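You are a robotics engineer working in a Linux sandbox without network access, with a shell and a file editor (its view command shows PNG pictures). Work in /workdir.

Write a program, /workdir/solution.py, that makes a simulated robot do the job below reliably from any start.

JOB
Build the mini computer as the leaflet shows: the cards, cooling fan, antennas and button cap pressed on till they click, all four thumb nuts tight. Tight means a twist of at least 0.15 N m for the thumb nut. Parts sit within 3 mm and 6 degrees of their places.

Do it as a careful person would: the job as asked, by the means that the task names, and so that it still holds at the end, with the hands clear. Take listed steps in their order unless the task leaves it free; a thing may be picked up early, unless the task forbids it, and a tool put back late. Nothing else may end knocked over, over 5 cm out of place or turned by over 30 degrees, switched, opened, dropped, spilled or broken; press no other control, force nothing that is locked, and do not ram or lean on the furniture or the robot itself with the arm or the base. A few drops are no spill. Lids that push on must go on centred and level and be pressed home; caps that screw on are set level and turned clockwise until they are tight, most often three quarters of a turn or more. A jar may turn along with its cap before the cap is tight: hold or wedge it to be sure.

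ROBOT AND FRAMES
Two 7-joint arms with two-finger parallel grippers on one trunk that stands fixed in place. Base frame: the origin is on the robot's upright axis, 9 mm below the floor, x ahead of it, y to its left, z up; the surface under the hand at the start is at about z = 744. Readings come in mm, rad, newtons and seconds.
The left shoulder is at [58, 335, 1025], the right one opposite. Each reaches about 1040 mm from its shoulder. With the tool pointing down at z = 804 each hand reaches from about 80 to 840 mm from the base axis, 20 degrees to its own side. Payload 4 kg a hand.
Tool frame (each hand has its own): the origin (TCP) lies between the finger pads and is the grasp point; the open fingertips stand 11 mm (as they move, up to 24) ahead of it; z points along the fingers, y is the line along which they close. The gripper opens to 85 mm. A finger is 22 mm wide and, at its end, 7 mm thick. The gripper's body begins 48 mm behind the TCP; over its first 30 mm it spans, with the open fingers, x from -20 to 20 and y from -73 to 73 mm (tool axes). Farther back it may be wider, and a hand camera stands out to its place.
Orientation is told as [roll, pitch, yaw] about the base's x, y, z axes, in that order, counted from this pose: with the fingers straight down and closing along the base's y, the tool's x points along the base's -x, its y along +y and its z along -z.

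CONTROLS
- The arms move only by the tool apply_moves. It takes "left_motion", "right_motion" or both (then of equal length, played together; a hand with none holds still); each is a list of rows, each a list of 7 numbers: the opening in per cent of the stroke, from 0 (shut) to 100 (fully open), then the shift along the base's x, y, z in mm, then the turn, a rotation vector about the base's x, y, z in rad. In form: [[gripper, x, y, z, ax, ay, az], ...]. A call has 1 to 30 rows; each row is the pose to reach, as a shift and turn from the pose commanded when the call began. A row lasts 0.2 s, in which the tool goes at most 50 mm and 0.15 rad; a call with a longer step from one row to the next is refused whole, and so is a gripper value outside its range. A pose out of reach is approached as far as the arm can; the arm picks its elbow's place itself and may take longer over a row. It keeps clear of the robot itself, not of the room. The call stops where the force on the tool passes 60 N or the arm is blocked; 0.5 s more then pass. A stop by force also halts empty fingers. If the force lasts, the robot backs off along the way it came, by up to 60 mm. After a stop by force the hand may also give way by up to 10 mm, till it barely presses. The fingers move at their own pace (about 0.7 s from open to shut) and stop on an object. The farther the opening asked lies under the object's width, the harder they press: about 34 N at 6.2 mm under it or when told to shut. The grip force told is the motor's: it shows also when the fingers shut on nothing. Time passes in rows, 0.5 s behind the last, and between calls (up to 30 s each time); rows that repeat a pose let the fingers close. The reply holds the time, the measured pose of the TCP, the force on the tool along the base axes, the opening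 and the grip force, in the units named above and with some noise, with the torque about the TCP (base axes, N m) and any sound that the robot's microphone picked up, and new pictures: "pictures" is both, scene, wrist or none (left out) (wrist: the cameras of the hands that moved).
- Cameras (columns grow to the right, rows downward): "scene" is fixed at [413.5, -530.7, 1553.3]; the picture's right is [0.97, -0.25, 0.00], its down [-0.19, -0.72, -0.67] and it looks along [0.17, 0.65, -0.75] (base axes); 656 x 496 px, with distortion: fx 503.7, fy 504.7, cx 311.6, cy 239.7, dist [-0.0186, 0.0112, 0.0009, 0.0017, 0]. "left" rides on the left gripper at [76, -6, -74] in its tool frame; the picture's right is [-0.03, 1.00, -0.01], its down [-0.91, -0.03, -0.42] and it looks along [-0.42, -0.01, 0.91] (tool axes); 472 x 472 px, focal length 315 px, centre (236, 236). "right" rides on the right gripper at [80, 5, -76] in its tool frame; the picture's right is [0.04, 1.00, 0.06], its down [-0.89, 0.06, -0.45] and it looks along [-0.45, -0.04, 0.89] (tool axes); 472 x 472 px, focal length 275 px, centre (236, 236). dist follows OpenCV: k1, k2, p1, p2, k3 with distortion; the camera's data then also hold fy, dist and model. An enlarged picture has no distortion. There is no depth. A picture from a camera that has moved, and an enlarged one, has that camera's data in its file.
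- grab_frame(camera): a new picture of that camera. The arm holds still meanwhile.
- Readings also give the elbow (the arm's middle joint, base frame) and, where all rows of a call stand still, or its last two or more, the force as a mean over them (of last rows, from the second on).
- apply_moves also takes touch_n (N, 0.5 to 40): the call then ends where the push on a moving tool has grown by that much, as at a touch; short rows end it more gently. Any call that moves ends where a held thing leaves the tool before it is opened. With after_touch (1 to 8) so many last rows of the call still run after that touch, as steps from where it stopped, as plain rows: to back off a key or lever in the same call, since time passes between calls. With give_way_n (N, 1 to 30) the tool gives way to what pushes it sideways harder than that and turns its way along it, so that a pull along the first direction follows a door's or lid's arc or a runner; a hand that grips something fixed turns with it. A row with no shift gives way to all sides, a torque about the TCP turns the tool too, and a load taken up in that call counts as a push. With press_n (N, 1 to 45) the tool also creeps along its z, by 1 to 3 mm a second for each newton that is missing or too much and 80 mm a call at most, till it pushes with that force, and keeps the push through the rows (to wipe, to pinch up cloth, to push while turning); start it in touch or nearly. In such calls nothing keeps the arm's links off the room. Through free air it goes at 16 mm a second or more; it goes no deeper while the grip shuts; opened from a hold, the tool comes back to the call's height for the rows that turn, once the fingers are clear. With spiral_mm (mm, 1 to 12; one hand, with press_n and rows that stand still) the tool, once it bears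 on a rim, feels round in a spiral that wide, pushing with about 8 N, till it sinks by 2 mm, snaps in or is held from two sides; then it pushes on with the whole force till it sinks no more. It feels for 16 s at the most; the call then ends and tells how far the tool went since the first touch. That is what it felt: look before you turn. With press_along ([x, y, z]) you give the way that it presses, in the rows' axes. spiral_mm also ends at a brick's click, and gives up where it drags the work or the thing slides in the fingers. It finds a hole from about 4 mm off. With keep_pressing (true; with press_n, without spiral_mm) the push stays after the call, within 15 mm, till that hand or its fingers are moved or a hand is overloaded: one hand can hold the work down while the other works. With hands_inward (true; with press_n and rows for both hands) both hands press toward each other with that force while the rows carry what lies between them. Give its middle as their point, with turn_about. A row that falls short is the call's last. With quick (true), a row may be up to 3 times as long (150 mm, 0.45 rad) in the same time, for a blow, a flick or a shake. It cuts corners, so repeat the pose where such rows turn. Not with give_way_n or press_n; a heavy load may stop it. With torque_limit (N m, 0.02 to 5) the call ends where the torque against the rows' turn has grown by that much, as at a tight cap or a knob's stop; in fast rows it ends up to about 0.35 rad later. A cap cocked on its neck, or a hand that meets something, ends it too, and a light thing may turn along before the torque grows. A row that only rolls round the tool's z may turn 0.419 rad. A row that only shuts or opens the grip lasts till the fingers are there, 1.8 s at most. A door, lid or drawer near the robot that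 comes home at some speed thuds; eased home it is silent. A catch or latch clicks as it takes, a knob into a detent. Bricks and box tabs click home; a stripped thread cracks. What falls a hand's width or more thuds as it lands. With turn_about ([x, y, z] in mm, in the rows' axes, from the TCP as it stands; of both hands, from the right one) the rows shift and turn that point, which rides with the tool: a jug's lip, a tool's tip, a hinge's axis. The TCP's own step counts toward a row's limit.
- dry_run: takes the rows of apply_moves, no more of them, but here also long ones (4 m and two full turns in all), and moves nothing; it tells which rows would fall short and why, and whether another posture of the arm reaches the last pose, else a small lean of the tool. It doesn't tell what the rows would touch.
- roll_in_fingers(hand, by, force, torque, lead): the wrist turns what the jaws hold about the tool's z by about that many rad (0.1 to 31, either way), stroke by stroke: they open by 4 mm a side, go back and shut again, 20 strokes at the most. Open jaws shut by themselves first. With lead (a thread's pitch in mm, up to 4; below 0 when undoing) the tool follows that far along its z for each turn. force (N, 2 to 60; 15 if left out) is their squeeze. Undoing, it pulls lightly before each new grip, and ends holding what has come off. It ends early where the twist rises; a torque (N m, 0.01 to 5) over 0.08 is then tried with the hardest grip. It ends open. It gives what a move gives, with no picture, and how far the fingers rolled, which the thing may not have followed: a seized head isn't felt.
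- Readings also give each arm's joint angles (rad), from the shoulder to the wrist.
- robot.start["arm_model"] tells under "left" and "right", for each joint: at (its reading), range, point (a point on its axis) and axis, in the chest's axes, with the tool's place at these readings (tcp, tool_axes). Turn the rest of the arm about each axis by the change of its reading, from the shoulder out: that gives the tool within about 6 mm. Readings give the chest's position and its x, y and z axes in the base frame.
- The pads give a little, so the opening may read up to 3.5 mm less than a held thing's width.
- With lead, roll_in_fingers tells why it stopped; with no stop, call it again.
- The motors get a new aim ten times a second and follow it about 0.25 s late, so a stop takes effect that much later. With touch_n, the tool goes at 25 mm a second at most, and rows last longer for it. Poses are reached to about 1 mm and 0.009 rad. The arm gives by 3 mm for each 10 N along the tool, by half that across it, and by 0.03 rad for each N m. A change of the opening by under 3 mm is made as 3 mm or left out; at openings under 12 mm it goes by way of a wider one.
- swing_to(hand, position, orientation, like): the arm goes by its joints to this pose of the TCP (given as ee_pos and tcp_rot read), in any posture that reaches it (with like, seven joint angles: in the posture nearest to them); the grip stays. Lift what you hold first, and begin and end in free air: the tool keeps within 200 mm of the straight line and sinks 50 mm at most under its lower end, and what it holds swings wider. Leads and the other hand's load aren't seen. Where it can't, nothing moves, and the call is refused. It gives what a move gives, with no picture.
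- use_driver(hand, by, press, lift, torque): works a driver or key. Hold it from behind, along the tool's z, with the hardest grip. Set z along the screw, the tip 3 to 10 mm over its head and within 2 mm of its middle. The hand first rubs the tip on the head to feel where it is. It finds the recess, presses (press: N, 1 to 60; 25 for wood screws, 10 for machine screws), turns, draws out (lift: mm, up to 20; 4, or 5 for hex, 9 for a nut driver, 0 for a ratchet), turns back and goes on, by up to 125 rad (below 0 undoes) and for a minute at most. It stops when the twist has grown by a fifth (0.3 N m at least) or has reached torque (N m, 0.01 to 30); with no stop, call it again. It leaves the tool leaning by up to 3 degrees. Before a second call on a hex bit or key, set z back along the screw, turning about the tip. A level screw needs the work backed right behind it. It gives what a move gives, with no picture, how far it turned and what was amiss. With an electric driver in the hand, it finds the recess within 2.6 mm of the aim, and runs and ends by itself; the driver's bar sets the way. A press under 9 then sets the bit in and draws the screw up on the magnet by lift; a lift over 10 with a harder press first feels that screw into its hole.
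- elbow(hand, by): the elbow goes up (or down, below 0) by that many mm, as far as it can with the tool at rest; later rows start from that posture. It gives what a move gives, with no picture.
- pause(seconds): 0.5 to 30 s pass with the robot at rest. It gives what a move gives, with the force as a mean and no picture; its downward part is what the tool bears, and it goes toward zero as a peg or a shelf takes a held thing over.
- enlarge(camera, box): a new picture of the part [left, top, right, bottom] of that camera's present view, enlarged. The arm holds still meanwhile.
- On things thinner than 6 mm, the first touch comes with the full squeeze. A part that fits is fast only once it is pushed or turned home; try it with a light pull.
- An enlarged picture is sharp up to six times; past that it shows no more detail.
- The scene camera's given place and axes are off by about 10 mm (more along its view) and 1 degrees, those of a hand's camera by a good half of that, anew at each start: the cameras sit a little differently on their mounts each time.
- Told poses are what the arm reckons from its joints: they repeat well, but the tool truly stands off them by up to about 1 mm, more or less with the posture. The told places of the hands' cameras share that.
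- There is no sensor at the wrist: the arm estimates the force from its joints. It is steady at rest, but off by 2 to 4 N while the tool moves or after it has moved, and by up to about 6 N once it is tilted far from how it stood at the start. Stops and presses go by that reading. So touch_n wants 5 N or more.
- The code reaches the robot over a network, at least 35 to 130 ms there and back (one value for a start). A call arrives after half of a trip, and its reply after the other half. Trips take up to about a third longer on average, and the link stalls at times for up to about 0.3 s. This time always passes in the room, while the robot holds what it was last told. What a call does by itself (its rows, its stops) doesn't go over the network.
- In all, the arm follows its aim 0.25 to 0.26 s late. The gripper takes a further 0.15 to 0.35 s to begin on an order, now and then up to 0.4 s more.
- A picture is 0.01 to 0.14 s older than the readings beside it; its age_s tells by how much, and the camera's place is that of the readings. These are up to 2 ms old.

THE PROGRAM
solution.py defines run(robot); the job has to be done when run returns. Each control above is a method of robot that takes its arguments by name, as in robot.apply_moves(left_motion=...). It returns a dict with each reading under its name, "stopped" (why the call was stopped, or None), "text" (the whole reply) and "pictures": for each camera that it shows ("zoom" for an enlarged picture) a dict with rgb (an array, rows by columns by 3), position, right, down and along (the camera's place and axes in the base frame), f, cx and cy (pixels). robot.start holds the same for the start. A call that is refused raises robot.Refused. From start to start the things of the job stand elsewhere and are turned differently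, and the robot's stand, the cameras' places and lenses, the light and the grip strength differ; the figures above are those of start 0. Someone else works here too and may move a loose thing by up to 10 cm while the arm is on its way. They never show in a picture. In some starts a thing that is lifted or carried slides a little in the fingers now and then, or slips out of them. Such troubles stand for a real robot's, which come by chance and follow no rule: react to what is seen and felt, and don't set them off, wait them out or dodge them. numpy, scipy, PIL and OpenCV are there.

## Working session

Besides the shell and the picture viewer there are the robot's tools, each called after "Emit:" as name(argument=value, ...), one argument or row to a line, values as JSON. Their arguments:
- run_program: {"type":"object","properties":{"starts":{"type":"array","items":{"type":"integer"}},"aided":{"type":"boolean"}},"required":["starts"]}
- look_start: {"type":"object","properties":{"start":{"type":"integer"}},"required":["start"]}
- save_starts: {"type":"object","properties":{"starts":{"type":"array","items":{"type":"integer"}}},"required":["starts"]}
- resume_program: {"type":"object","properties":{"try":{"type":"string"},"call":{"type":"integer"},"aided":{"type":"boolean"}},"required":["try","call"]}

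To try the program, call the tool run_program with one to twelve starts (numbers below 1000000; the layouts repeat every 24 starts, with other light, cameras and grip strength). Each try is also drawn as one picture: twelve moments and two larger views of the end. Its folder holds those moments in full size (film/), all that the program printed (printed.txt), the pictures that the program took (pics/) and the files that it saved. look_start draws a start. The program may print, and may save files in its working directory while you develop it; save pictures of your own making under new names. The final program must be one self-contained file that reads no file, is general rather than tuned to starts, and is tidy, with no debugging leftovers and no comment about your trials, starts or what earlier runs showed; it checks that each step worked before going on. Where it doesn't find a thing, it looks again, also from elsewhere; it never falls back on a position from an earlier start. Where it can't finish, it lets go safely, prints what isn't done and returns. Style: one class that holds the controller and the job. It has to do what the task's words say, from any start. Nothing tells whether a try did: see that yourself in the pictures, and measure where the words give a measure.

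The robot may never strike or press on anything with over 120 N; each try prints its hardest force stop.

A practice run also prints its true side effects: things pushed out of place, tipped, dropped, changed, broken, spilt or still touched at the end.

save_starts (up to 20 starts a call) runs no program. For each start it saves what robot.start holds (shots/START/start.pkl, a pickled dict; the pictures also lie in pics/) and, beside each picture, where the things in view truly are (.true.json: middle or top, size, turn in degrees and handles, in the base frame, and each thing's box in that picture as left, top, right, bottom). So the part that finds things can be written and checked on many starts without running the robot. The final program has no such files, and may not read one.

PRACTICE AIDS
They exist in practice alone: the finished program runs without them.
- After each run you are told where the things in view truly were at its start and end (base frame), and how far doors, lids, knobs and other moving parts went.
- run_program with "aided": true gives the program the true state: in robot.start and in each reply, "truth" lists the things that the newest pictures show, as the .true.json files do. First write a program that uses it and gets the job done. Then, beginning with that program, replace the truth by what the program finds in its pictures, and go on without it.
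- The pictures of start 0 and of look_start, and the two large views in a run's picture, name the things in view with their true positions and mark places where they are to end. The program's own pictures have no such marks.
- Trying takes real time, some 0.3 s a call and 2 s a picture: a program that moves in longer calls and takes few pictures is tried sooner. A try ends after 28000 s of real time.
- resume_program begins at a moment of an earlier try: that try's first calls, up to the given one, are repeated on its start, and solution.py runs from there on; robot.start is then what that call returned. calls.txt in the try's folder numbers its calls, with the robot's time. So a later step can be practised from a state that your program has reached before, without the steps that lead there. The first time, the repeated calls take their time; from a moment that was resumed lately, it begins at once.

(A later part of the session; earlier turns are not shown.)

```bash
cd /workdir && cat src/e_control.py src/f_survey.py
```

```text
# ---------------------------------------------------------------- the controller and the job

class ComputerBuilder:
    """Holds the robot, what is known of the table, and the steps of the leaflet.

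    A step that goes wrong raises RuntimeError; the job then tidies up and tries that step again."""

    def __init__(self, robot):
        self.robot = robot
        self.reading = robot.start
        self.shoulder, self.mount, self.focal = {}, {}, {}
        for hand in HANDS:
            picture = robot.start["pictures"][hand]
            self.shoulder[hand] = np.add(robot.start["chest position"], robot.start["arm_model"][hand]["point"][1])
            self.mount[hand] = inv(self.tool(hand)) @ self.told_place(picture)
            self.focal[hand] = picture["f"]
        self.side = robot.start["pictures"]["left"]["rgb"].shape[0]
        self.correction = {hand: np.eye(4) for hand in HANDS}  # from the told camera frame to the true one
        self.opening = {hand: WIDE_OPEN for hand in HANDS}
        self.held = {hand: None for hand in HANDS}
        self.helping = None  # the hand that stays by the work while the other one moves
        self.things = []  # all that stands in the room, without what the hands hold
        self.rest = {"left": tool_pose((400, 330, 1040), PI), "right": tool_pose((350, -560, 1040), PI - 0.5)}
        self.table = None
        self.table_z, self.scale = 736.0, 0.97
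        self.lost = []  # parts that aren't where they were last seen
        self.clicks = 0

    # ------------------------------------------------------------ moving

    def call(self, control, **arguments):
        try:
            reply = getattr(self.robot, control)(**arguments)
        except self.robot.Refused as refusal:
            raise RuntimeError(f"{control} was refused: {refusal}") from refusal
        if "left_ee_pos" in reply:
            self.reading = reply
        self.clicks += any(line.startswith("heard") and "snap" in line for line in reply["text"].split("\n"))
        self.trace(control, arguments, reply)  #DEV
        return reply

    def tool(self, hand):
        axes = Rotation.from_euler("xyz", self.reading[hand + "_tcp_rot"]).as_matrix()
        return frame(self.reading[hand + "_ee_pos"], axes @ FINGERS_DOWN)

    def width(self, hand):
        return self.reading[hand + "_grip_width"]

    def way(self, hand, goals, pace):
        """Poses that lead from the tool through the goals, turning the way round that the wrist allows."""
        here, poses = self.tool(hand), []
        yaw, lean = yaw_and_lean(here)
        about = posture(self.shoulder[hand], here).azimuth + PI - HANDS[hand] * self.reading[hand + "_joint angles"][6]
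        yaw = about + wrap(yaw - about)
        for goal in goals:
            goal_yaw, goal_lean = yaw_and_lean(goal)
            stand = posture(self.shoulder[hand], goal)
            about = yaw if norm(goal - here) < 60 and abs(wrap(goal_yaw - yaw)) < 0.3 else stand.azimuth + PI - stand.roll
            goal_yaw = about + wrap(goal_yaw - about)
            count = int(np.ceil(max(norm(goal[:3, 3] - here[:3, 3]) / pace, 0.5,
                                    np.hypot(goal_yaw - yaw, 1.3 * norm(goal_lean - lean)) / min(0.13, pace / 200))))
            for t in np.arange(1, count + 1) / count:
                pose = tool_pose(here[:3, 3] + t * (goal - here)[:3, 3], yaw + t * (goal_yaw - yaw),
                                 lean + t * (goal_lean - lean))
                poses.append(pulled_in(self.shoulder[hand], pose, STRETCH + 3))
            here, yaw, lean = goal, goal_yaw, goal_lean
        return poses

    def follow(self, hand, poses, **options):
        """Runs through the poses.  Returns why the robot stopped early, or None."""
        origin = self.tool(hand)
        for first in range(0, len(poses), 24):
            rows = [[float(np.clip(self.opening[hand] / WIDE_OPEN * 100, 0, 100)),
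                     *(pose - origin)[:3, 3].tolist(), *turn_of(pose @ inv(origin)).tolist()]
                    for pose in poses[first:first + 24]]
            stopped = self.call("apply_moves", **{hand + "_motion": rows}, **options)["stopped"]
            if stopped:
                return stopped
            origin = poses[first + len(rows) - 1]
        return None

    def move(self, hand, *goals, pace=45.0):
        stopped = self.follow(hand, self.way(hand, [goal for goal in goals for _ in range(2)] + [goals[-1]] * 2, pace))
        if stopped:
            raise RuntimeError(stopped)

    def feel(self, hand, goal, pace=2.0, along=-Z):
        """Goes to a pose on the line that leads to it along a direction; tells whether the tool met something."""
        length = (goal - self.tool(hand))[:3, 3] @ along
        rests = np.linspace(length, 0, 2 + int(abs(length) / pace))
        return bool(self.follow(hand, [moved(goal, -rest * along) for rest in rests], touch_n=7))

    def grip(self, hand, opening):
        if abs(opening - self.opening[hand]) > 0.5:
            self.opening[hand] = opening
            self.follow(hand, [self.tool(hand)] * 2)

    def carried(self, hand, tool):
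        """What the hand holds, as it lies when the tool is at that pose."""
        return posed(self.held[hand], tool @ self.held[hand].in_hand)

    def balls(self, hand):
        load = part_balls(self.carried(hand, np.eye(4))) if self.held[hand] else np.empty((0, 4))
        return np.r_[hand_balls(self.width(hand)), load]

    def arm_balls(self, hand, tool, balls):
        """Balls that ride on the tool, and more that fill the forearm, in the base frame."""
        arm = posture(self.shoulder[hand], tool)
        return np.r_[placed_balls(tool, balls), np.linspace((*arm.wrist, 50), (*arm.elbow, 50), 6)]

    def room(self, hand, tool, balls, without=None):
        """The gap between balls that ride on the tool and the table, the things on it and the other hand."""
        balls, other, things = placed_balls(tool, balls), OTHER[hand], self.beside(without)
        gap = (balls[:, 2] - balls[:, 3]).min() - self.table_z
        if self.helping == other:
            gap = min(gap, gap_between(balls, self.arm_balls(other, self.tool(other), self.balls(other))))
        else:
            things.append(thing("parked hand", frame(self.rest[other][:3, 3]), 1.0))
        return min(gap, clearance(balls, things))

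    def reaches(self, hand, tool, swing=1.1):
        arm = posture(self.shoulder[hand], tool)
        return (330 < arm.stretch < STRETCH + 0.1 and arm.bend < 1.96 and abs(arm.roll) < 2.4 and arm.swing < swing
                and norm((arm.wrist - self.shoulder[hand])[:2]) > 190)

    def park(self, hand):
        if self.table and norm((self.tool(hand) - self.rest[hand])[:3, 3]) > 30:
            self.glide(hand, self.rest[hand])

    def travel(self, hand, goal):
        """Goes to a pose by the lowest way that is clear, once the other hand is out of the way."""
        if self.helping != OTHER[hand]:
            self.park(OTHER[hand])
        self.glide(hand, goal)

    def glide(self, hand, goal):
        here, shoulder, balls = self.tool(hand), self.shoulder[hand], self.balls(hand)
        ends = [(pose[:2, 3], self.room(hand, pose, balls) - 1) for pose in (here, goal)]
        best = (-np.inf, None)
        for height, by_hub in ((0, 0), (130, 0), (190, 0), (270, 0), (190, 1), (300, 1)):
            up, over = (pulled_in(shoulder, moved(pose, max(0, self.table_z + height - pose[2, 3]) * Z))
                        for pose in (here, goal))
            goals = [up, *[tool_pose((520, 170 * HANDS[hand], self.table_z + height), PI)] * by_hub, over, goal]
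            goals = [pose for pose, last in zip(goals, [here, *goals]) if norm(pose - last) > 0.01] or [goal]
            poses = self.way(hand, goals, 16)
            gaps = np.array([self.room(hand, pose, balls) for pose in poses])
            wanted = np.array([min(25, *(gap + norm(pose[:2, 3] - end) / 4 for end, gap in ends)) for pose in poses])
            if (gaps >= np.minimum(wanted, 3)).all() and min(gaps - wanted) > best[0] + 1:
                best = (min(gaps - wanted), goals)
            if best[0] >= 0:
                break
        if best[0] < -8: self.log("tight way", best[0])  #DEV
        if best[1] is None:
            raise RuntimeError("there is no clear way for the hand")
        self.move(hand, *best[1], pace=24 if self.held[hand] else 45)
        if norm(self.reading[hand + "_elbow"] - posture(shoulder, self.tool(hand)).elbow) > 110:
            self.call("elbow", hand=hand, by=150)
        if norm((self.tool(hand) - goal)[:3, 3]) > 4 or norm(turn_of(self.tool(hand) @ inv(goal))) > 0.04:
            self.log("short of goal", (self.tool(hand) - goal)[:3, 3], turn_of(self.tool(hand) @ inv(goal)))  #DEV
            self.move(hand, goal)

    # ------------------------------------------------------------ taking pictures

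    @staticmethod
    def told_place(picture):
        axes = np.column_stack([picture["right"], picture["down"], picture["along"]])
        return frame(picture["position"], Rotation.from_matrix(axes).as_matrix())

    def picture(self, hand, point=None, half=0.0):
        """A picture from a hand's camera; with a point, enlarged to show `half` mm on each side of it."""
        box = None
        if point is not None:
            local = at(inv(self.tool(hand) @ self.mount[hand] @ self.correction[hand]), point)
            span = int(max(self.side / 12, half * self.focal[hand] / max(local[2], 1)))
            if span < 0.48 * self.side:
                centre = np.clip(self.side / 2 + self.focal[hand] * local[:2] / local[2], span, self.side - span)
                box = [int(c) + s for s in (-span, span) for c in centre]
        picture = (self.call("enlarge", camera=hand, box=box)["pictures"]["zoom"] if box
                   else self.call("grab_frame", camera=hand)["pictures"][hand])
        told, tool = self.told_place(picture), self.tool(hand)
        view = Record(hand=hand, rgb=np.ascontiguousarray(picture["rgb"], np.uint8), f=picture["f"],
                      centre=np.array([picture["cx"], picture["cy"]]), told=told, pose=told @ self.correction[hand],
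                      tool=tool, blockers=[fingers(tool, self.width(hand))], cache={})
        if self.helping == OTHER[hand]:
            view.blockers.append(fingers(self.tool(self.helping), self.width(self.helping)))
        self.keep(view)  #DEV
        return view

    def imagined(self, hand, tool):
        """The picture's geometry if the tool were at that pose."""
        return Record(rgb=np.empty((self.side, self.side, 0)), f=self.focal[hand], centre=np.full(2, self.side / 2),
                      pose=tool @ self.mount[hand] @ self.correction[hand], blockers=[fingers(tool, self.width(hand))])

    def aimed(self, hand, point, eye, yaw):
        """The tool pose at which the camera looks at a point from the eye, or from as near to it as the arm gets."""
        camera, shoulder = self.mount[hand] @ self.correction[hand], self.shoulder[hand]
        level = tool_pose(eye, heading(point - shoulder) + PI + yaw)
        sight = level[:3, :3] @ camera[:3, :3] @ unit(np.array([0, -0.15, 1]))
        for _ in range(12):
            axis = np.cross(sight, unit(point - eye))
            tool = moved(level, twist=unit(axis) * np.arctan2(norm(axis), sight @ unit(point - eye)))
            tool[:3, 3] = eye - tool[:3, :3] @ camera[:3, 3]
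            tool = pulled_in(shoulder, tool, 690)
            eye = at(tool, camera[:3, 3])
        return tool

    # ------------------------------------------------------------ finding the things

    def picture_from(self, hand, eye, point, height=430):
        self.travel(hand, self.aimed(hand, np.r_[point[:2], self.table_z], np.r_[eye[:2], self.table_z + height], 0))
        return self.picture(hand)

    def overview(self):
        """Pictures of the whole table from high up.  The wall's side comes last, once the wall has been found."""
        self.move("left", self.rest["left"])
        views = [self.picture_from("right", eye, point) for eye, point in (
            ((490, -130), (470, -90)), ((690, -110), (790, -80)), ((690, -380), (770, -430)), ((500, -420), (480, -470)))]
        self.move("right", self.rest["right"])
        views += [self.picture_from("left", eye, point) for eye, point in (
            ((490, 130), (470, 110)), ((690, 120), (790, 110)))]
        self.find_room(views)
        for x, ahead in ((690, 90), (500, -20)):
            y = min(spot(self.table, (0, 600, 0))[1] - 210, 500)
            views.append(self.picture_from("left", (x, y), (x + ahead, y + 40)))
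        y = np.clip(spot(self.table, (-300, 600, 0))[1] - 170, 330, 560)
        self.rest["left"] = tool_pose((470 - 0.21 * y, y, 1040), PI + (y - 330) / 460)
        return views

    def find_room(self, views):
        """The table, the walls at its back and left, and the leaflet's stand."""
        table = thing("table", frame((640, 0, self.table_z)), 1.0)
        self.table = search(views, table, 440, 20, 0.6, axes=np.diag([0.35, 1, 1]))
        leaflet = thing("leaflet", self.table.pose @ frame((200, 0, 0), turn(-PI / 3 * Y)), 1.0)
        self.things += [thing("walls", self.table.pose, 1.0), search(views, leaflet, 400, 16, 0.3)]

    def calibrate(self, views):
        """Finds the three plates and looks at them from all round, to learn the cameras' errors and the table's height."""
        plates = []
        for kind in ("main board", "top plate", "base plate"):
            plates += self.find(kind, views, self.table)[:1]
            self.things.append(plates[-1])
        for hand, side in HANDS.items():
            point = min((plate.pose[:3, 3] for plate in plates), key=lambda p: norm(p[:2] - (500, 200 * side)))
            for number, yaw in enumerate((-1.9, -1.9, -0.7, -0.7, 0.7, 0.7, 1.9, 1.9)):
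                for angle in PI * number + 0.9 * (number // 2) + np.array([0, 0.7, -0.7, 1.4, -1.4]):
                    eye = point + turn(angle * Z) @ (150, 0, 220 + 90 * (number % 3 == 0))
                    tool = self.aimed(hand, point, eye, yaw)
                    if self.is_lookout(hand, tool) and tool[2, 3] > self.table_z + 125:
                        self.travel(hand, tool)
                        views.append(self.picture(hand, point, 110))
                        break
        share = adjust(views, plates, self.correction)
        self.table_z, self.scale = plates[0].pose[2, 3], plates[0].scale
        self.log("calibration", share, adjust.info, len(views), [(c[:3, 3], 1000 * turn_of(c)) for c in self.correction.values()], self.table_z, self.scale * 100)  #DEV

    def take_stock(self, views):
        for kind, count in STOCK.items():
            missing = count - len(self.all(kind))
            if missing:
                area = self.all("tray")[0] if kind in ON_TRAY else self.table
                self.things += self.find(kind, views, area, missing)[:missing]

    def is_lookout(self, hand, tool):
        return self.reaches(hand, tool) and self.room(hand, tool, hand_balls(self.width(hand))) > 30

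    def ground(self, point):
        """The height of what a thing at that point would stand on: the tray, or else the table."""
        trays = [tray for tray in self.all("tray") if distances(tray, [(*point[:2], self.table_z + 4)]) < 0]
        return spot(trays[0], trays[0].shape.high)[2] if trays else self.table_z

    def all(self, kind):
        return [other for other in self.things if other.kind == kind]

    def standing(self, kind, point, yaw=0.0):
        z = self.ground(point) if kind != "tray" else self.table_z
        z += (z - self.table_z) * (kind == "processor")  # on the tray it has a stand as high as the tray is thick
        return thing(kind, frame((*point[:2], z), turn(yaw * Z)), self.scale)

    def find(self, kind, views, area, wanted=1):
        """Standing things of a kind within an area that aren't known yet, the likeliest first."""
        size = radius(thing(kind, None, self.scale))
        step = float(np.clip(norm(SHAPES[kind].high[:2]) / 11, 2.5, 10))
        tile, swing = 24 * step, PI / FOLDS[kind] if kind in FOLDS else 0.0
        peaks = []
        for x, y in product(*(spread(half + 15, 1.7 * tile) for half in area.shape.high[:2])):
            peaks += matches(views, self.standing(kind, spot(area, (x, y, 0))), tile, step, swing, count=3)
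        found = []
        for peak in sorted(peaks, key=lambda peak: -peak.score)[:40]:
            if len(found) < 2 * wanted + 2 and peak.score > 0.15 and self.is_free(peak, found):
                part = self.standing(kind, peak.pose[:3, 3], heading(peak.pose[:3, 0]))
                part = search(views, part, 2.5 * step, step / 2, min(swing, 2 * step / size), self.things)
                part = fit(views, part, (3, 3, 0, 0, 0, 0.05 * (swing > 0)), 3, self.things)
                found.append(part)
        self.log(kind, [(p.pose[:2, 3].round().tolist(), round(p.score, 2), round(p.quality, 2)) for p in found])  #DEV
        return sorted(found, key=lambda part: -part.score * part.quality)

    def on_table(self, points, margin):
        return (abs(at(inv(self.table.pose), points)[..., :2]) < self.table.shape.high[:2] - margin).all()

    def is_free(self, part, more=(), skipped=None):
        """Whether the part's place is on the table and not taken by something else."""
        foot = part.pose[:3, 3]
        column = np.array([(*foot[:2], self.table_z + z, 0) for z in (1, 10, 20)])
        others = [other for other in [*self.beside(skipped), *more] if other.kind != "tray"]
        return self.on_table(foot, 10) and clearance(column, others) > 5

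    def beside(self, part):
        return [other for other in self.things if other is not part]

    def lose(self, part):
        self.things = self.beside(part)
        self.lost.append(part)

    def look_round(self, point):
        """Pictures of the table round a point, from up to three sides."""
        hand, views = min(HANDS, key=lambda hand: norm(point - self.shoulder[hand])), []
        point = np.r_[point[:2], self.table_z]
        self.grip(hand, WIDE_OPEN)
        for angle in heading(point - self.shoulder[hand]) + PI + np.array([0, 1.5, -1.5, 0.7, -0.7]):
            tool = self.aimed(hand, point, point + turn(angle * Z) @ (110, 0, 340), 0)
            if len(views) < 3 and self.is_lookout(hand, tool):
                self.travel(hand, tool)
                views.append(self.picture(hand))
        return views

    def find_lost(self):
        """Looks for the parts that have been moved or have slipped from the fingers."""
        for part in list(self.lost):
            views = self.look_round(part.pose[:3, 3])
            found = self.find(part.kind, views, thing("surroundings", frame(part.pose[:3, 3]), 1.0))
            if not found or found[0].score * found[0].quality < 0.2:
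                raise RuntimeError(f"the {part.kind} can't be found")
            self.things.append(found[0])
            self.lost = [other for other in self.lost if other is not part]

    def survey(self):
        views = self.overview()
        for view in views:
            view.blockers, view.cache = view.blockers + self.all("leaflet"), {}
        self.calibrate(list(views))
        self.take_stock(views)
```

```bash
cd /workdir && cat src/g_handle.py src/h_job.py
```

```text
    # ------------------------------------------------------------ planning holds

    def effort(self, hand, tool, opening, part):
        """How awkward it is to have the open fingers round the part at that pose; infinite if it can't be done."""
        shoulder, approach = self.shoulder[hand], max(30, *(14 + s.entry * (s.kind == part.kind) for s in LEAFLET))
        if not self.reaches(hand, tool) or posture(shoulder, moved(tool, approach * Z)).stretch > STRETCH:
            return np.inf
        balls = hand_balls(opening)
        if self.room(hand, tool, balls, part) < -0.3:
            return np.inf
        gap = self.room(hand, moved(tool, 6 * Z), balls, part)
        arm = posture(shoulder, tool)
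        return 0.03 * max(0, 7 - gap) ** 2 + 0.01 * arm.roll ** 4 + 0.3 * arm.swing ** 2 + (arm.stretch / 800) ** 12

    def effort_at(self, goal, grasp, part):
        return self.effort(grasp.hand, moved(goal @ inv(grasp.in_hand), 1.5 * Z), grasp.width + RELEASE, part)

    def grasps(self, part, tilts):
        """The ways to take a part, each with what it costs."""
        for tilt, hand, (rank, hold), flip in product(tilts, HANDS, enumerate(HOLDS[part.kind]), (0, PI)):
            tool, width = hold_pose(part, hold, flip, tilt), hold[3] * part.scale
            cost = self.effort(hand, tool, width + SLACK, part) + 3 * tilt ** 2 + 0.3 * rank * (FOLDS.get(part.kind) == 1)
            if cost < np.inf and clearance(placed_balls(tool, hand_balls(width + 6)), [part]) > 0.3:
                yield Record(part=part, hand=hand, in_hand=inv(tool) @ part.pose, width=width, cost=cost)

    def plan(self, part, goals, tilts=(0, 0.15, 0.3, 0.45, 0.6)):
        """The easiest way to carry a part to one of the goals without taking a new hold, or None."""
        best = Record(cost=np.inf)
        for tilt in tilts:
            if 3 * tilt ** 2 > best.cost:
                break
            grasps = sorted(self.grasps(part, {tilt, -tilt}), key=lambda grasp: grasp.cost)
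            if part.kind not in FOLDS:
                grasps = {grasp.hand: grasp for grasp in reversed(grasps)}.values()
            for grasp, goal in product(grasps, goals):
                if grasp.cost < best.cost:
                    cost = grasp.cost + self.effort_at(goal, grasp, part)
                    if cost < best.cost:
                        best = Record(**{**vars(grasp), "cost": cost, "goal": goal})
        return best if best.cost < np.inf else None

    def free_spots(self, part, near, gap):
        """Poses in which the part could stand on the bare table with a gap round it, place by place from a point on."""
        balls, yaw = part_balls(posed(part, np.eye(4))), heading(part.pose[:3, 0])
        for shift in sorted(product(steps(300, 20), repeat=2), key=norm):
            poses = [frame((*(near[:2] + shift), self.table_z), turn((yaw + angle) * Z))
                     for angle in sorted(steps(PI, PI / 12)[1:], key=abs)]
            if self.is_free(posed(part, poses[0]), skipped=part):
                yield [pose for pose in poses if self.on_table(at(pose, balls[:, :3]), 15)
                       and clearance(placed_balls(pose, balls), self.beside(part), gap) >= gap]

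    def plan_nearer(self, part):
        """A way to carry a part to where both hands can take it well."""
        tilts = np.arange(0, 1.3, 0.15)
        if any(self.grasps(part, [*tilts, *-tilts])):
            for poses in filter(None, self.free_spots(part, np.array([560, 0.3 * part.pose[1, 3]]), 22)):
                plan = self.plan(part, poses, tilts)
                if plan and norm((plan.goal - part.pose)[:3, 3]) > 30:
                    return plan
        raise RuntimeError(f"neither hand can take the {part.kind}")

    # ------------------------------------------------------------ handling parts

    def rise(self, hand, by, pace=12):
        self.move(hand, pulled_in(self.shoulder[hand], moved(self.tool(hand), max(by, 0) * Z)), pace=pace)

    def look_before(self, grasp):
        """Stops short of a part, with it in the middle of the picture, and measures where it lies."""
        part, hand = grasp.part, grasp.hand
        tool = part.pose @ inv(grasp.in_hand) @ frame((-15, 0, -60))
        tool = pulled_in(self.shoulder[hand], moved(tool, max(0, max(top(part), self.table_z + 50) + 30 - tool[2, 3]) * Z))
        for _ in range(8):
            if self.room(hand, tool, hand_balls(WIDE_OPEN)) < 12:
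                tool = pulled_in(self.shoulder[hand], moved(tool, 12 * Z))
        self.travel(hand, tool)
        self.grip(hand, grasp.width + SLACK)
        view, others = self.picture(hand, middle(part), radius(part) + 25), self.beside(part)
        swing = 0.08 * (part.kind in FOLDS)
        seen = fit([view], search([view], part, 6, 1.5, swing, others), (3, 3, 0, 0, 0, swing), 2, others)
        self.log("look", part.kind, (seen.pose - part.pose)[:3, 3], turn_of(seen.pose @ inv(part.pose))[2] * 57.3, seen.score, seen.quality)  #DEV
        return seen

    def take(self, grasp):
        part, hand, seen = grasp.part, grasp.hand, self.look_before(grasp)
        if seen.score * seen.quality < 0.2:
            self.lose(part)
            raise RuntimeError(f"the {part.kind} isn't where it was")
        part.pose = seen.pose
        self.reach_round(hand, part.pose @ inv(grasp.in_hand), part)
        self.grip(hand, 0)
        self.log("gripped", self.width(hand), grasp.width, self.reading[hand + "_finger_force"], (self.tool(hand) @ grasp.in_hand - part.pose)[:3, 3])  #DEV
        if not is_width(self.width(hand), grasp.width):
            self.grip(hand, max(self.width(hand), grasp.width) + SLACK)
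            raise RuntimeError(f"the fingers missed the {part.kind}")
        missed = (inv(self.tool(hand)) @ part.pose - grasp.in_hand)[:3, 3] * (1, 0, 1)
        part.hand, part.in_hand, part.width = hand, frame(missed) @ grasp.in_hand, grasp.width
        self.held[hand], self.things = part, self.beside(part)
        self.rise(hand, 25, 7)
        self.check_hold(hand)

    def reach_round(self, hand, tool, part):
        """Lowers the open fingers round a part."""
        self.travel(hand, pulled_in(self.shoulder[hand], moved(tool, (top(part) + 36 - tool[2, 3]) * Z)))
        if self.feel(hand, moved(tool, 6 * Z), 5) or self.feel(hand, tool) and (self.tool(hand) - tool)[2, 3] > 1.5:
            raise RuntimeError(f"the fingers met something beside the {part.kind}")

    def check_hold(self, hand):
        """Measures how the part lies in the fingers, in which it may have slid."""
        part = self.carried(hand, self.tool(hand))
        view = self.picture(hand, middle(part), radius(part) + 18)
        if not is_width(self.width(hand), part.width):
            raise RuntimeError(f"the {part.kind} has slipped out")
        if part.kind == "base plate":
            return
        axes = view.tool[:3, [2, 0, 1]].T
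        seen = fit([view], part, (0.1, 1.5, 0.5, .01, .01, .02), 2, axes=axes)
        slid = fit([view], search([view], part, 12, 1.5, 0.3, axes=axes), (2, 2, 0.5, .02, .02, .05), 2, axes=axes)
        self.log("hold", part.kind, *[x for s in (seen, slid) for x in (axes @ (middle(s) - middle(part)), axes @ turn_of(s.pose @ inv(part.pose)) * 57.3, s.quality)], "w", self.width(hand))  #DEV
        if apart(slid, part) > 2.5 and slid.quality > seen.quality + 0.03:
            seen = slid
            self.log("SLID", apart(slid, part))  #DEV
        if seen.quality > 0.45:
            self.held[hand].in_hand = inv(view.tool) @ seen.pose

    def release(self, hand):
        """Opens the fingers until they press on nothing.  Returns what they held."""
        part = self.held[hand]
        for wider in (0, 5, 10):
            self.grip(hand, max(part.width, self.width(hand) - 1) + RELEASE if not wider else self.opening[hand] + 5)
            if self.reading[hand + "_finger_force"] < 1.5:
                break
        self.held[hand] = None
        return part

    def let_go(self, hand, pose):
        """Lets go of a part that now stands at the pose, and lifts the fingers clear of it."""
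        part = self.release(hand)
        part.pose = pose
        self.things.append(part)
        self.rise(hand, max(top(part) + 40, self.table_z + 125) - self.tool(hand)[2, 3], 20)

    def set_down(self, hand, goal):
        """Stands what the hand holds on the table."""
        self.travel(hand, moved(goal @ inv(self.held[hand].in_hand), 25 * Z))
        self.check_hold(hand)
        self.feel(hand, moved(goal @ inv(self.held[hand].in_hand), -1.5 * Z), 3)
        self.let_go(hand, goal)

    # ------------------------------------------------------------ the steps of the leaflet

    def built(self, *kinds):
        """The part of the computer so far that is of the first of these kinds."""
        return next(part for kind in kinds for part in self.all(kind) if part.seat)

    def seats(self, step, on=None):
        on = on or self.built(step.on)
        poses = likenesses(on.kind, on.pose) if step is LEAFLET[0] else [on.pose]
        return [seat for pose in poses
                for seat in likenesses(step.kind, pose @ frame(step.place * self.scale, turn(step.yaw * Z)))]

    def best_seat(self, hand, step):
        """The seat that suits the hold.  If none does, the part is set down to be taken anew."""
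        part, seats = self.held[hand], self.seats(step)
        now = self.carried(hand, self.tool(hand)).pose
        costs = [self.effort_at(seat, part, part) + 0.05 * norm(turn_of(seat @ inv(now))) for seat in seats]
        if min(costs) == np.inf:
            raise RuntimeError(f"the {part.kind} lies badly in the fingers")
        return seats[np.argmin(costs)]

    def lookout(self, hand, seat, mark):
        """A pose near the seat from which the camera sees the mark well, past what the hand holds."""
        part, balls, others = self.held[hand], self.balls(hand), [o for o in self.things if o.pose is not mark.pose]
        over = moved(seat @ inv(part.in_hand), (self.table_z + 100 - seat[2, 3]) * Z)
        best = (np.inf, pulled_in(self.shoulder[hand], moved(over, 80 * Z)))
        for up, k in product((0, 70), range(9)):
            shift = up * Z + turn(k * PI / 4 * Z) @ X * (20 + radius(part)) * (k < 8)
            tool = pulled_in(self.shoulder[hand], moved(over, shift))
            cost = doubt(self.imagined(hand, tool), mark, [*others, self.carried(hand, tool)], corners(posed(part, seat)))
            cost *= 1 + norm(shift) / 300
            if cost < best[0] and self.reaches(hand, tool) and self.room(hand, tool, balls) > 10:
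                best = (cost, tool)
        self.log("lookout", best[0], (best[1] - over)[:3, 3])  #DEV
        return best[1]

    def locate_work(self, hand):
        """Measures where the computer stands, by its topmost plate."""
        plate = self.built("top plate", "main board", "base plate")
        view = self.picture(hand)
        view.blockers += [self.carried(hand, view.tool)] if self.held[hand] else []
        for reach, step, swing in ((0, 1.5, 0), (12, 3, 0.1), (120, 8, 0.7)):
            found = search([view], plate, reach, step, swing, self.beside(plate))
            others = [posed(o, found.pose @ inv(plate.pose) @ o.pose) if o.seat else o for o in self.beside(plate)]
            seen = fit([view], found, (3, 3, 0, 0, 0, .03), 2.5, others)
            self.log("work", plate.kind, (seen.pose - plate.pose)[:2, 3], turn_of(seen.pose @ inv(plate.pose))[2] * 57.3, seen.score, seen.quality, len(seen.edge.found))  #DEV
            if seen.quality > 0.7:
                change = seen.pose @ inv(plate.pose)
                for part in self.things:
                    part.pose = change @ part.pose if part.seat else part.pose
                return
        raise RuntimeError("the computer can't be made out")

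    def sight_seat(self, hand, step):
        """Measures the seat, and the hold, from close by."""
        on = self.built(step.on)
        kind = "posts" if step.on == "base plate" and step is not LEAFLET[0] else on.kind
        seat = self.best_seat(hand, step)
        self.travel(hand, self.lookout(hand, seat, thing(kind, on.pose, on.scale)))
        self.locate_work(hand)
        if kind in ("posts", "heat sink"):
            view = self.picture(hand, seat[:3, 3] + step.entry * Z, radius(self.held[hand]) + 15)
            others = [*self.beside(on), self.carried(hand, view.tool)]
            swing = 0.01 * (step.kind in FOLDS)
            seen = fit([view], thing(kind, on.pose, on.scale), (1, 1, 0, 0, 0, swing), 1.8, others)
            self.log("mark", kind, (seen.pose - on.pose)[:2, 3], turn_of(seen.pose @ inv(on.pose))[2] * 57.3, seen.quality, len(seen.edge.found))  #DEV
            if seen.quality > 0.5:
                on.pose = seen.pose
        self.check_hold(hand)
        return self.best_seat(hand, step)

    def press(self, hand, force, **options):
        self.follow(hand, [self.tool(hand)] * 6, press_n=force, press_along=[0, 0, -1], **options)

    def press_till_click(self, hand, clicks):
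        for force in (20, 33, 45):
            if self.clicks == clicks:
                self.press(hand, force)
        return self.clicks > clicks

    def insert(self, hand, step):
        """Lowers the part in the hand onto its seat and lets go of it there."""
        part, seat, clicks = self.held[hand], self.sight_seat(hand, step), self.clicks
        tool, entry = seat @ inv(part.in_hand), step.entry * self.scale
        self.travel(hand, moved(tool, (entry + 12) * Z))
        if not self.feel(hand, moved(tool, (entry + 4) * Z), 3):
            self.feel(hand, moved(tool, -2 * Z), 2 + entry / 50)
        self.log("touch", (self.tool(hand) - tool)[:3, 3], self.reading[hand + "_force"])  #DEV
        if (self.tool(hand) - tool)[2, 3] > min(entry - 1, 3) and self.clicks == clicks:
            self.press(hand, 10, spiral_mm=2.5)
            self.log("spiral", (self.tool(hand) - tool)[:3, 3], self.reading[hand + "_force"])  #DEV
            if (self.tool(hand) - tool)[2, 3] > max(entry - 10, min(entry - 1, 3.5)) and self.clicks == clicks:
                raise RuntimeError(f"the {part.kind} doesn't go into its seat")
        if step.fixing == "click":
            part.clicked = self.press_till_click(hand, clicks)
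            self.log("pressed", part.clicked, (self.tool(hand) - tool)[:3, 3], self.reading[hand + "_force"])  #DEV
        part.seat = step
        self.let_go(hand, seat)
        if step.fixing == "settle":
            self.settle(hand, part)
        self.check_seat(hand, part)

    def fingertips_on(self, hand, point, axes):
        """Sets the shut fingers on a point from above."""
        self.grip(hand, 0)
        tool = touching(point, axes)
        self.travel(hand, moved(tool, 14 * Z))
        if not self.feel(hand, moved(tool, -6 * Z)):
            raise RuntimeError("the fingertips found nothing to press on")
        return tool

    def settle(self, hand, part):
        """Rubs a part about lightly, so that it sinks into its socket if it lies on the rim."""
        part.pose = moved(part.pose, -part.seat.short * self.scale * Z)
        tool = self.fingertips_on(hand, spot(part, part.shape.high * Z), self.tool(hand)[:3, :3])
        self.log("settle", (self.tool(hand) - tool)[:3, 3], self.reading[hand + "_force"])  #DEV
        here = moved(self.tool(hand), -1.2 * Z)
        circle = [moved(here, turn(k * PI / 4 * Z) @ X * 1.8) for k in range(10)]
        self.follow(hand, [here, *circle, here, here])
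        self.log("settled", (self.tool(hand) - tool)[:3, 3], self.reading[hand + "_force"])  #DEV
        self.rise(hand, 70, 20)


    def check_seat(self, hand, part):
        view = self.picture(hand, middle(part), radius(part) + 15)
        seen = fit([view], part, (1, 1, 3, .01, .01, .02), 3, self.beside(part))
        self.log("seated", (seen.pose - part.pose)[:3, 3], turn_of(seen.pose @ inv(part.pose)) * 57.3, seen.quality)  #DEV

    def bracings(self, nut):
        """Ways for one hand to turn a nut while the other holds the top plate down, each with the gap between them."""
        plate, shut = self.built("top plate"), hand_balls(0)
        sweep = np.array([(0, 0, -z, r) for z, r in ((0, 35), (50, 75), (95, 108), (150, 98), (210, 50), (260, 50))])
        grasps = {grasp.hand: grasp for grasp in sorted(self.grasps(nut, (0,)), key=lambda grasp: -grasp.cost)}
        for grasp, point, tilt, side, yaw in product(grasps.values(), spot(plate, BRACING_POINTS), (0.45, 0.8),
                                                     (0, 0.7, 1.4), (-1.5, 0, 1.5)):
            hand = OTHER[grasp.hand]
            away = heading(self.shoulder[hand] - point) - HANDS[hand] * side
            tool = touching(point, tool_pose(point, away + yaw, turn(away * Z) @ Y * tilt)[:3, :3])
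            if self.reaches(hand, moved(tool, 20 * Z), 1.3) and self.room(hand, moved(tool, 10 * Z), shut) > 8:
                turning = self.arm_balls(grasp.hand, nut.pose @ inv(grasp.in_hand), sweep)
                yield Record(grasp=grasp, point=point, axes=tool[:3, :3],
                             gap=min(gap_between(self.arm_balls(hand, tool, shut), turning), 70) - 10 * tilt - 4 * side)

    def tighten(self, nut):
        """Turns a nut down its post until it is tight, while the other hand keeps the computer from turning along."""
        bracing = max(self.bracings(nut), key=lambda bracing: bracing.gap, default=None)
        if not bracing or bracing.gap < 0:
            raise RuntimeError("there is no room for both hands at the thumb nut")
        grasp, hand = bracing.grasp, bracing.grasp.hand
        self.log("brace", hand, bracing.gap, bracing.point, yaw_and_lean(frame(axes=bracing.axes)))  #DEV
        self.fingertips_on(OTHER[hand], bracing.point, bracing.axes)
        self.press(OTHER[hand], 14, keep_pressing=True)
        self.helping = OTHER[hand]
        seen = self.look_before(grasp)
        self.reach_round(hand, moved(seen.pose @ inv(grasp.in_hand), -1 * Z), nut)
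        for _ in range(4):
            reply = self.call("roll_in_fingers", hand=hand, by=20.0, lead=1.0, torque=TIGHT)
            self.log("rolled", (self.tool(hand) @ grasp.in_hand - seen.pose)[:3, 3], self.reading[OTHER[hand] + "_force"], [k for k in reply if not k.startswith(("left", "right", "chest"))] if not _ else "")  #DEV
            if reply["stopped"]:
                break
        nut.pose = moved(nut.pose, -7 * self.scale * Z)
        self.rise(hand, 60)
        self.locate_work(hand)
        self.check_seat(hand, nut)
        self.park(hand)
        self.helping = None
        self.rise(OTHER[hand], 50)

    def is_workable(self, base):
        """Whether a hand can stand upright over each post of the base plate, with room to turn there."""
        points = spot(base, [(*post, 160) for post in POSTS])
        sweep = np.array([(*point + up * Z, 112) for point in points for up in (20, 90)])
        return clearance(sweep, self.all("leaflet") + self.all("walls")) > 0 and all(
            any(self.reaches(hand, tool_pose(point, PI)) for hand in HANDS) for point in points)

    def place_base(self):
        """The leaflet's first step: the base plate, drawn nearer if its posts are out of reach."""
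        self.find_lost()
        hand = self.holder()
        base = self.held[hand] if hand else self.all("base plate")[0]
        if hand or not self.is_workable(base):
            goals = (pose for poses in self.free_spots(base, base.pose[:3, 3], 12) for pose in poses
                     if self.is_workable(posed(base, moved(pose, 5 * X))))
            plan = next(filter(None, (self.plan(base, [goal]) for goal in goals)), None)
            if not plan:
                raise RuntimeError("there is no room for the base plate within reach")
            self.log("base move", (plan.goal - base.pose)[:3, 3], turn_of(plan.goal @ inv(base.pose)), plan.hand, plan.cost)  #DEV
            if not hand:
                self.take(plan)
            self.set_down(hand or plan.hand, plan.goal)
        base.seat = True

    def holder(self):
        return next((hand for hand in HANDS if self.held[hand]), None)

    def fetch(self, step):
        """Picks up a part for the step, after bringing it nearer if no hand can carry it straight to its seat."""
        self.find_lost()
        parts = [part for part in self.all(step.kind) if not part.seat]
        for _ in range(3):
            plans = [plan for plan in (self.plan(part, self.seats(step)) for part in parts) if plan]
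            plan = min(plans, key=lambda plan: plan.cost) if plans else self.plan_nearer(parts[0])
            self.log("plan", plan.hand, len(plans), plan.cost, plan.part.pose[:3, 3], plan.goal[:3, 3], yaw_and_lean(plan.part.pose @ inv(plan.in_hand)), yaw_and_lean(plan.goal @ inv(plan.in_hand)))  #DEV
            self.take(plan)
            if plans:
                return plan.hand
            self.set_down(plan.hand, plan.goal)
        raise RuntimeError(f"no hand gets the {step.kind} to its seat")

    def carry_out(self, step):
        if not any(part.seat is step for part in self.things):
            self.insert(self.holder() or self.fetch(step), step)
        part = next(part for part in self.things if part.seat is step)
        if step.fixing == "thread":
            self.snapshot("tighten")  #DEV
            self.tighten(part)

    def recover(self):
        """Lifts the hands into free air and notes what has slipped out of them."""
        for hand in HANDS:
            part = self.held[hand]
            if part and not is_width(self.width(hand), part.width):
                self.lose(self.carried(hand, self.tool(hand)))
                self.held[hand] = None
                self.picture(hand)  #DEV
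            if self.tool(hand)[2, 3] < self.table_z + 160:
                self.rise(hand, self.table_z + 170 - self.tool(hand)[2, 3])

    def insist(self, action, *arguments):
        """Does something, and again after tidying up if it goes wrong."""
        for tries_left in reversed(range(5)):
            try:
                return action(*arguments)
            except RuntimeError as trouble:
                self.log("TROUBLE", trouble)  #DEV
                self.recover()
                if not tries_left:
                    raise

    def build(self):
        to_do = list(LEAFLET)
        to_do = to_do[getattr(self, "done", 0):getattr(self, "last", 99)]  #DEV
        try:
            if not self.things:  #DEV
              self.survey()
            if not self.all("base plate")[0].seat:  #DEV
              self.snapshot("base")  #DEV
              self.insist(self.place_base)
            while to_do:
                self.done = [s is to_do[0] for s in LEAFLET].index(True); self.snapshot(to_do[0].kind)  #DEV
                self.insist(self.carry_out, to_do[0])
                to_do.pop(0)
            print("The computer is built.")
        except RuntimeError as trouble:
            print(f"Stopped: {trouble}.  Not done: {', '.join(step.kind for step in to_do)}.")
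        self.withdraw()

    def withdraw(self):
        for hand in HANDS:
            try:
                self.glide(hand, self.rest[hand])
            except RuntimeError as trouble:
                print(f"The {hand} hand stays where it is: {trouble}.")
```

```bash
cd /workdir && cat src/y_dev.py src/z_run.py dev/m_resume.py dev/m_drops.py dev/build.sh dev/resume.sh dev/state.py dev/sub.py dev/show.py; cat dev/lib.py
```

```text
    def trace(self, control, arguments, reply):  #DEV
        self.calls = getattr(self, "calls", 0) + 1  #DEV
        self.truth = reply.get("truth")  #DEV
        extra = [l for l in reply["text"].split("\n") if not l.startswith(("t:", "left_", "right_", "chest", "taken", "left joints", "right joints")) and "times; it" not in l]  #DEV
        hand = "left" if "left_motion" in arguments or arguments.get("hand") == "left" or arguments.get("camera") == "left" else "right"  #DEV
        if control == "pause": hand = getattr(self, "last_hand", hand)  #DEV
        self.last_hand = hand  #DEV
        r = self.reading  #DEV
        with open("trace.txt", "a") as f:  #DEV
            print(self.calls, control, hand, {k: (len(v) if "motion" in k else v) for k, v in arguments.items()}, "t", r["t"], r[hand + "_ee_pos"], r[hand + "_tcp_rot"], "F", r[hand + "_force"], "T", r[hand + "_torque"], "w", r[hand + "_grip_width"], r[hand + "_finger_force"], "q", r[hand + "_joint angles"], r[hand + "_elbow"], extra or "", file=f)  #DEV
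        if extra and control != "elbow": self.log(control, " | ".join(extra).replace("the force on the tool changed by as much as was asked", "TOUCH").replace("; the commanded pose now lies on the row's line, as far along as the tool got", ""))  #DEV
    def log(self, *words):  #DEV
        with open("log.txt", "a") as f, np.printoptions(precision=2, suppress=True, linewidth=200):  #DEV
            print(f"[{getattr(self, 'calls', 0)} v{getattr(self, 'nview', 0) - 1}]", *(round(float(w), 2) if isinstance(w, (float, np.floating)) else str(w).replace("np.float64", "").replace("array", "") for w in words), file=f)  #DEV
    def keep(self, view):  #DEV
        import pickle  #DEV
        view.number = getattr(self, "nview", 0); self.nview = view.number + 1  #DEV
        with open("views.pkl", "ab") as f:  #DEV
            pickle.dump({**vars(view), "cache": {}, "rgb": cv2.imencode(".png", view.rgb)[1], "call": self.calls, "truth": getattr(self, "truth", None), "held": [(t.kind, t.in_hand, t.scale) for t in [self.held[view.hand]] if t], "width": self.width(view.hand), "things": [(t.kind, t.pose, t.scale) for t in self.things]}, f)  #DEV
    def snapshot(self, name):  #DEV
        import pickle  #DEV
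        d = {k: v for k, v in vars(self).items() if k not in ("robot", "reading")}  #DEV
        for t in [*self.things, self.table]: vars(t).pop("edge", None)  #DEV
        pickle.dump(d, open(f"state_{self.calls:04d}.pkl", "wb")); self.log("=====", name)  #DEV
    def restore(self, text):  #DEV
        import pickle, base64, zlib  #DEV
        vars(self).update(pickle.loads(zlib.decompress(base64.b64decode(text)))); self.nview = 0  #DEV


def run(robot):
    ComputerBuilder(robot).build()
def run(robot):
    b=ComputerBuilder.__new__(ComputerBuilder); b.robot=robot; b.reading=robot.start; b.lost=[]; b.helping=None; b.restore(STATE)
    b.all('base plate')[0].seat=True
    if not hasattr(b,'done'): b.done=12
    for t in b.things:
        t.shape=SHAPES[t.kind]
        if hasattr(t.seat,'kind'): t.seat=next(s for s in LEAFLET if s.kind==t.seat.kind and norm((s.place-t.seat.place)[:2])<1)
    b.build()
def run(robot):
    if robot.start['t']>1: return resume(robot)
    b=ComputerBuilder(robot); b.last=3; b.withdraw=lambda:0; b.build()
    rng=np.random.default_rng(int(b.table_z*100))
    base=b.all('base plate')[0]
    for k,part in enumerate(sorted([t for t in b.things if t.kind in HOLDS and not t.seat and t.kind!='top plate'],key=lambda t:-top(t))):
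        try:
            g=min(b.grasps(part,(0,.15,-.15,.3,-.3,.5,-.5)),key=lambda g:g.cost,default=None)
            if not g: continue
            h=g.hand;b.take(g)
            t=rng.choice([0.05,.3,.6,1.0]);p=b.tool(h)[:3,3]*(1-t)+t*(base.pose[:3,3]+rng.normal(0,25,3));p[2]=b.table_z+135
            goal=pulled_in(b.shoulder[h],tool_pose(p,PI,rng.normal(0,.25,3)*(1,1,0)*(k%2)),715)
            b.travel(h,goal)
            b.opening[h]=85;b.follow(h,[moved(goal,(-10*i,8*i,0)) for i in range(5)])
            b.held[h]=None;b.log('DROP',part.kind,goal[:3,3]);b.drop=(part.kind,goal[:3,3]);b.snapshot('drop')
            b.look_round(goal[:3,3])
        except RuntimeError as e:
            b.log('TROUBLE',e);b.recover()
            for h in HANDS: b.held[h]=None;b.grip(h,85)
#!/bin/bash
# build.sh main.py [final]
cd /workdir
if [ "$2" = final ]; then cat src/[a-x]_*.py $1 | grep -v '#DEV' > solution.py; else cat src/[a-y]_*.py $1 > solution.py; fi
python3 -c "import ast;ast.parse(open('/workdir/solution.py').read())"; wc -l solution.py
#!/bin/bash
# resume.sh RUN CALL main.py
cd /workdir
python3 - $1 $2 > /tmp/state.py <<'P'
import sys,base64,zlib
print("\nSTATE=%r"%base64.b64encode(zlib.compress(open(f'runs/{sys.argv[1]}/state_{int(sys.argv[2]):04d}.pkl','rb').read())).decode())
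P
cat /tmp/state.py ${3:-dev/m_resume.py} > /tmp/main.py; dev/build.sh /tmp/main.py
from lib import *
class Fake:
    def __init__(s,n): s.start=pickle.load(open(f'/workdir/shots/{n%24}/start.pkl','rb'))
def state(run,call):
    b=ComputerBuilder(Fake(int(run.split('start')[1])));f=sorted(glob.glob(f'/workdir/runs/{run}/state_*.pkl'));f=[x for x in f if int(x[-8:-4])<=call][-1] if call else f[0]
    vars(b).update(pickle.load(open(f,'rb')))
    for t in b.things:
        t.shape=SHAPES[t.kind]
        if hasattr(t.seat,'kind'): t.seat=next(s for s in LEAFLET if s.kind==t.seat.kind and norm((s.place-t.seat.place)[:2])<1)
    b.log=lambda *a:print(*[str(x).replace('np.float64','') for x in a]);return b
def sub(f,a,b,n=1):
    f='/workdir/src/'+f; s=open(f).read(); assert a in s,(f,a); open(f,'w').write(s.replace(a,b,n))
def swap(f,start,end,new):
    f='/workdir/src/'+f; s=open(f).read(); a=s.index(start); b=s.index(end,a+1) if end else len(s); open(f,'w').write(s[:a]+new+s[b:])
from lib import *
V=views_of(sys.argv[1]);n=[int(a) for a in sys.argv[2].split(',')]
save('/workdir/view/a.png',montage([draw(V[i],[thing(*t) for t in getattr(V[i],'marks',[])],text=str(i)) for i in n],int(sys.argv[3]) if len(sys.argv)>3 else 4,float(sys.argv[4]) if len(sys.argv)>4 else 1))
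import os
os.environ['OPENBLAS_NUM_THREADS']='1'
import sys,glob,pickle,json,time
sys.path.insert(0,'/workdir/dev')
from mont import montage
_f='/tmp/all_%d.py'%os.getpid(); open(_f,'w').write(''.join(open(f).read() for f in sorted(glob.glob('/workdir/src/[a-y]_*.py')))); exec(compile(open(_f).read(),_f,'exec'))
np.set_printoptions(precision=3,suppress=True,linewidth=200)
def save(f,rgb): cv2.imwrite(f,np.ascontiguousarray(rgb[:,:,::-1]) if rgb.ndim==3 else rgb)
def draw(view,parts,others=(),gam=.7,k=1,text=''):
    im=(255*(view.rgb/255)**gam).astype(np.uint8); im=cv2.resize(im,None,fx=k,fy=k,interpolation=cv2.INTER_CUBIC if k>=1 else cv2.INTER_AREA)
    for p in parts:
        e=edge_offsets(view,p,.8,[o for o in others if o is not p]); u=(project(view,e.points)[0]+.5)*k-.5
        ok=((abs(e.offsets)<.31+.7*e.pixel[:,None])&(e.weights>.12)).any(1)
        for a,o in zip(u,ok): cv2.circle(im,(int(a[0]*16),int(a[1]*16)),10,(0,255,255) if o else (255,0,255),-1,cv2.LINE_AA,4)
    cv2.putText(im,text,(2,14),0,.5,(255,255,0),1)
    return im
def views_of(run):
    out=[]
    with open(f'/workdir/runs/{run}/views.pkl','rb') as f:
        while True:
            try: d=pickle.load(f)
            except EOFError: return out
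            d['rgb']=cv2.imdecode(d['rgb'],1); d.setdefault('blockers',d.get('fingers')); out.append(Record(**d))
def truth_of(s):
    T={}
    for c in ['scene','left','right']:
        for t in json.load(open(f'/workdir/shots/{s}/pics/000_{c}.true.json'))['things']: T[(t['name'],tuple(t['centre']))]=t
    return list(T.values())
def ortho(V,z,res=2.5,x0=150,x1=1300,y0=-900,y1=900):
    gx,gy=np.meshgrid(np.arange(x1,x0,-res),np.arange(y1,y0,-res),indexing='ij');P=np.dstack([gx,gy,0*gx+z])
    out=np.zeros(gx.shape+(3,),np.uint8);best=np.full(gx.shape,1e9)
    for v in V:
        u,d=project(v,P);ok=in_picture(v,u,1);Q=P[::4,::4];h=hidden(v,Q.reshape(-1,3),v.blockers).reshape(Q.shape[:2]).astype(np.uint8)
        ok&=cv2.resize(cv2.dilate(h,np.ones((3,3))),gx.shape[::-1])==0
        c=norm(P-v.pose[:3,3],axis=2);ok&=c<best;best[ok]=c[ok];out[ok]=cv2.remap(v.rgb,u.astype(np.float32),None,1)[ok]
    for x in range(200,x1,200): cv2.line(out,(0,int((x1-x)/res)),(9999,int((x1-x)/res)),(255,255,255),1) ;cv2.putText(out,str(x),(0,int((x1-x)/res)),0,.4,(255,255,0))
    for y in range(-800,y1,200): cv2.line(out,(int((y1-y)/res),0),(int((y1-y)/res),9999),(255,255,255),1);cv2.putText(out,str(y),(int((y1-y)/res),12),0,.4,(255,255,0))
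    return out
def table_z(s): 
    t=[t for t in truth_of(s) if t['name']=='spacer' or t['name']=='thumb nut']; return min(a['centre'][2]-a['size'][2]/2 for a in t)
import re
def reading_of(run,call):
    l=open(f'/workdir/runs/{run}/trace.txt').read().split('\n');l=[x for x in l if x.startswith(f'{call} ')][0];m=re.findall(r'\[([^\]]*)\]',l[l.index('} t '):])
    return frame(eval(m[0]),Rotation.from_euler('xyz',eval(m[1])).as_matrix()@FINGERS_DOWN)
```

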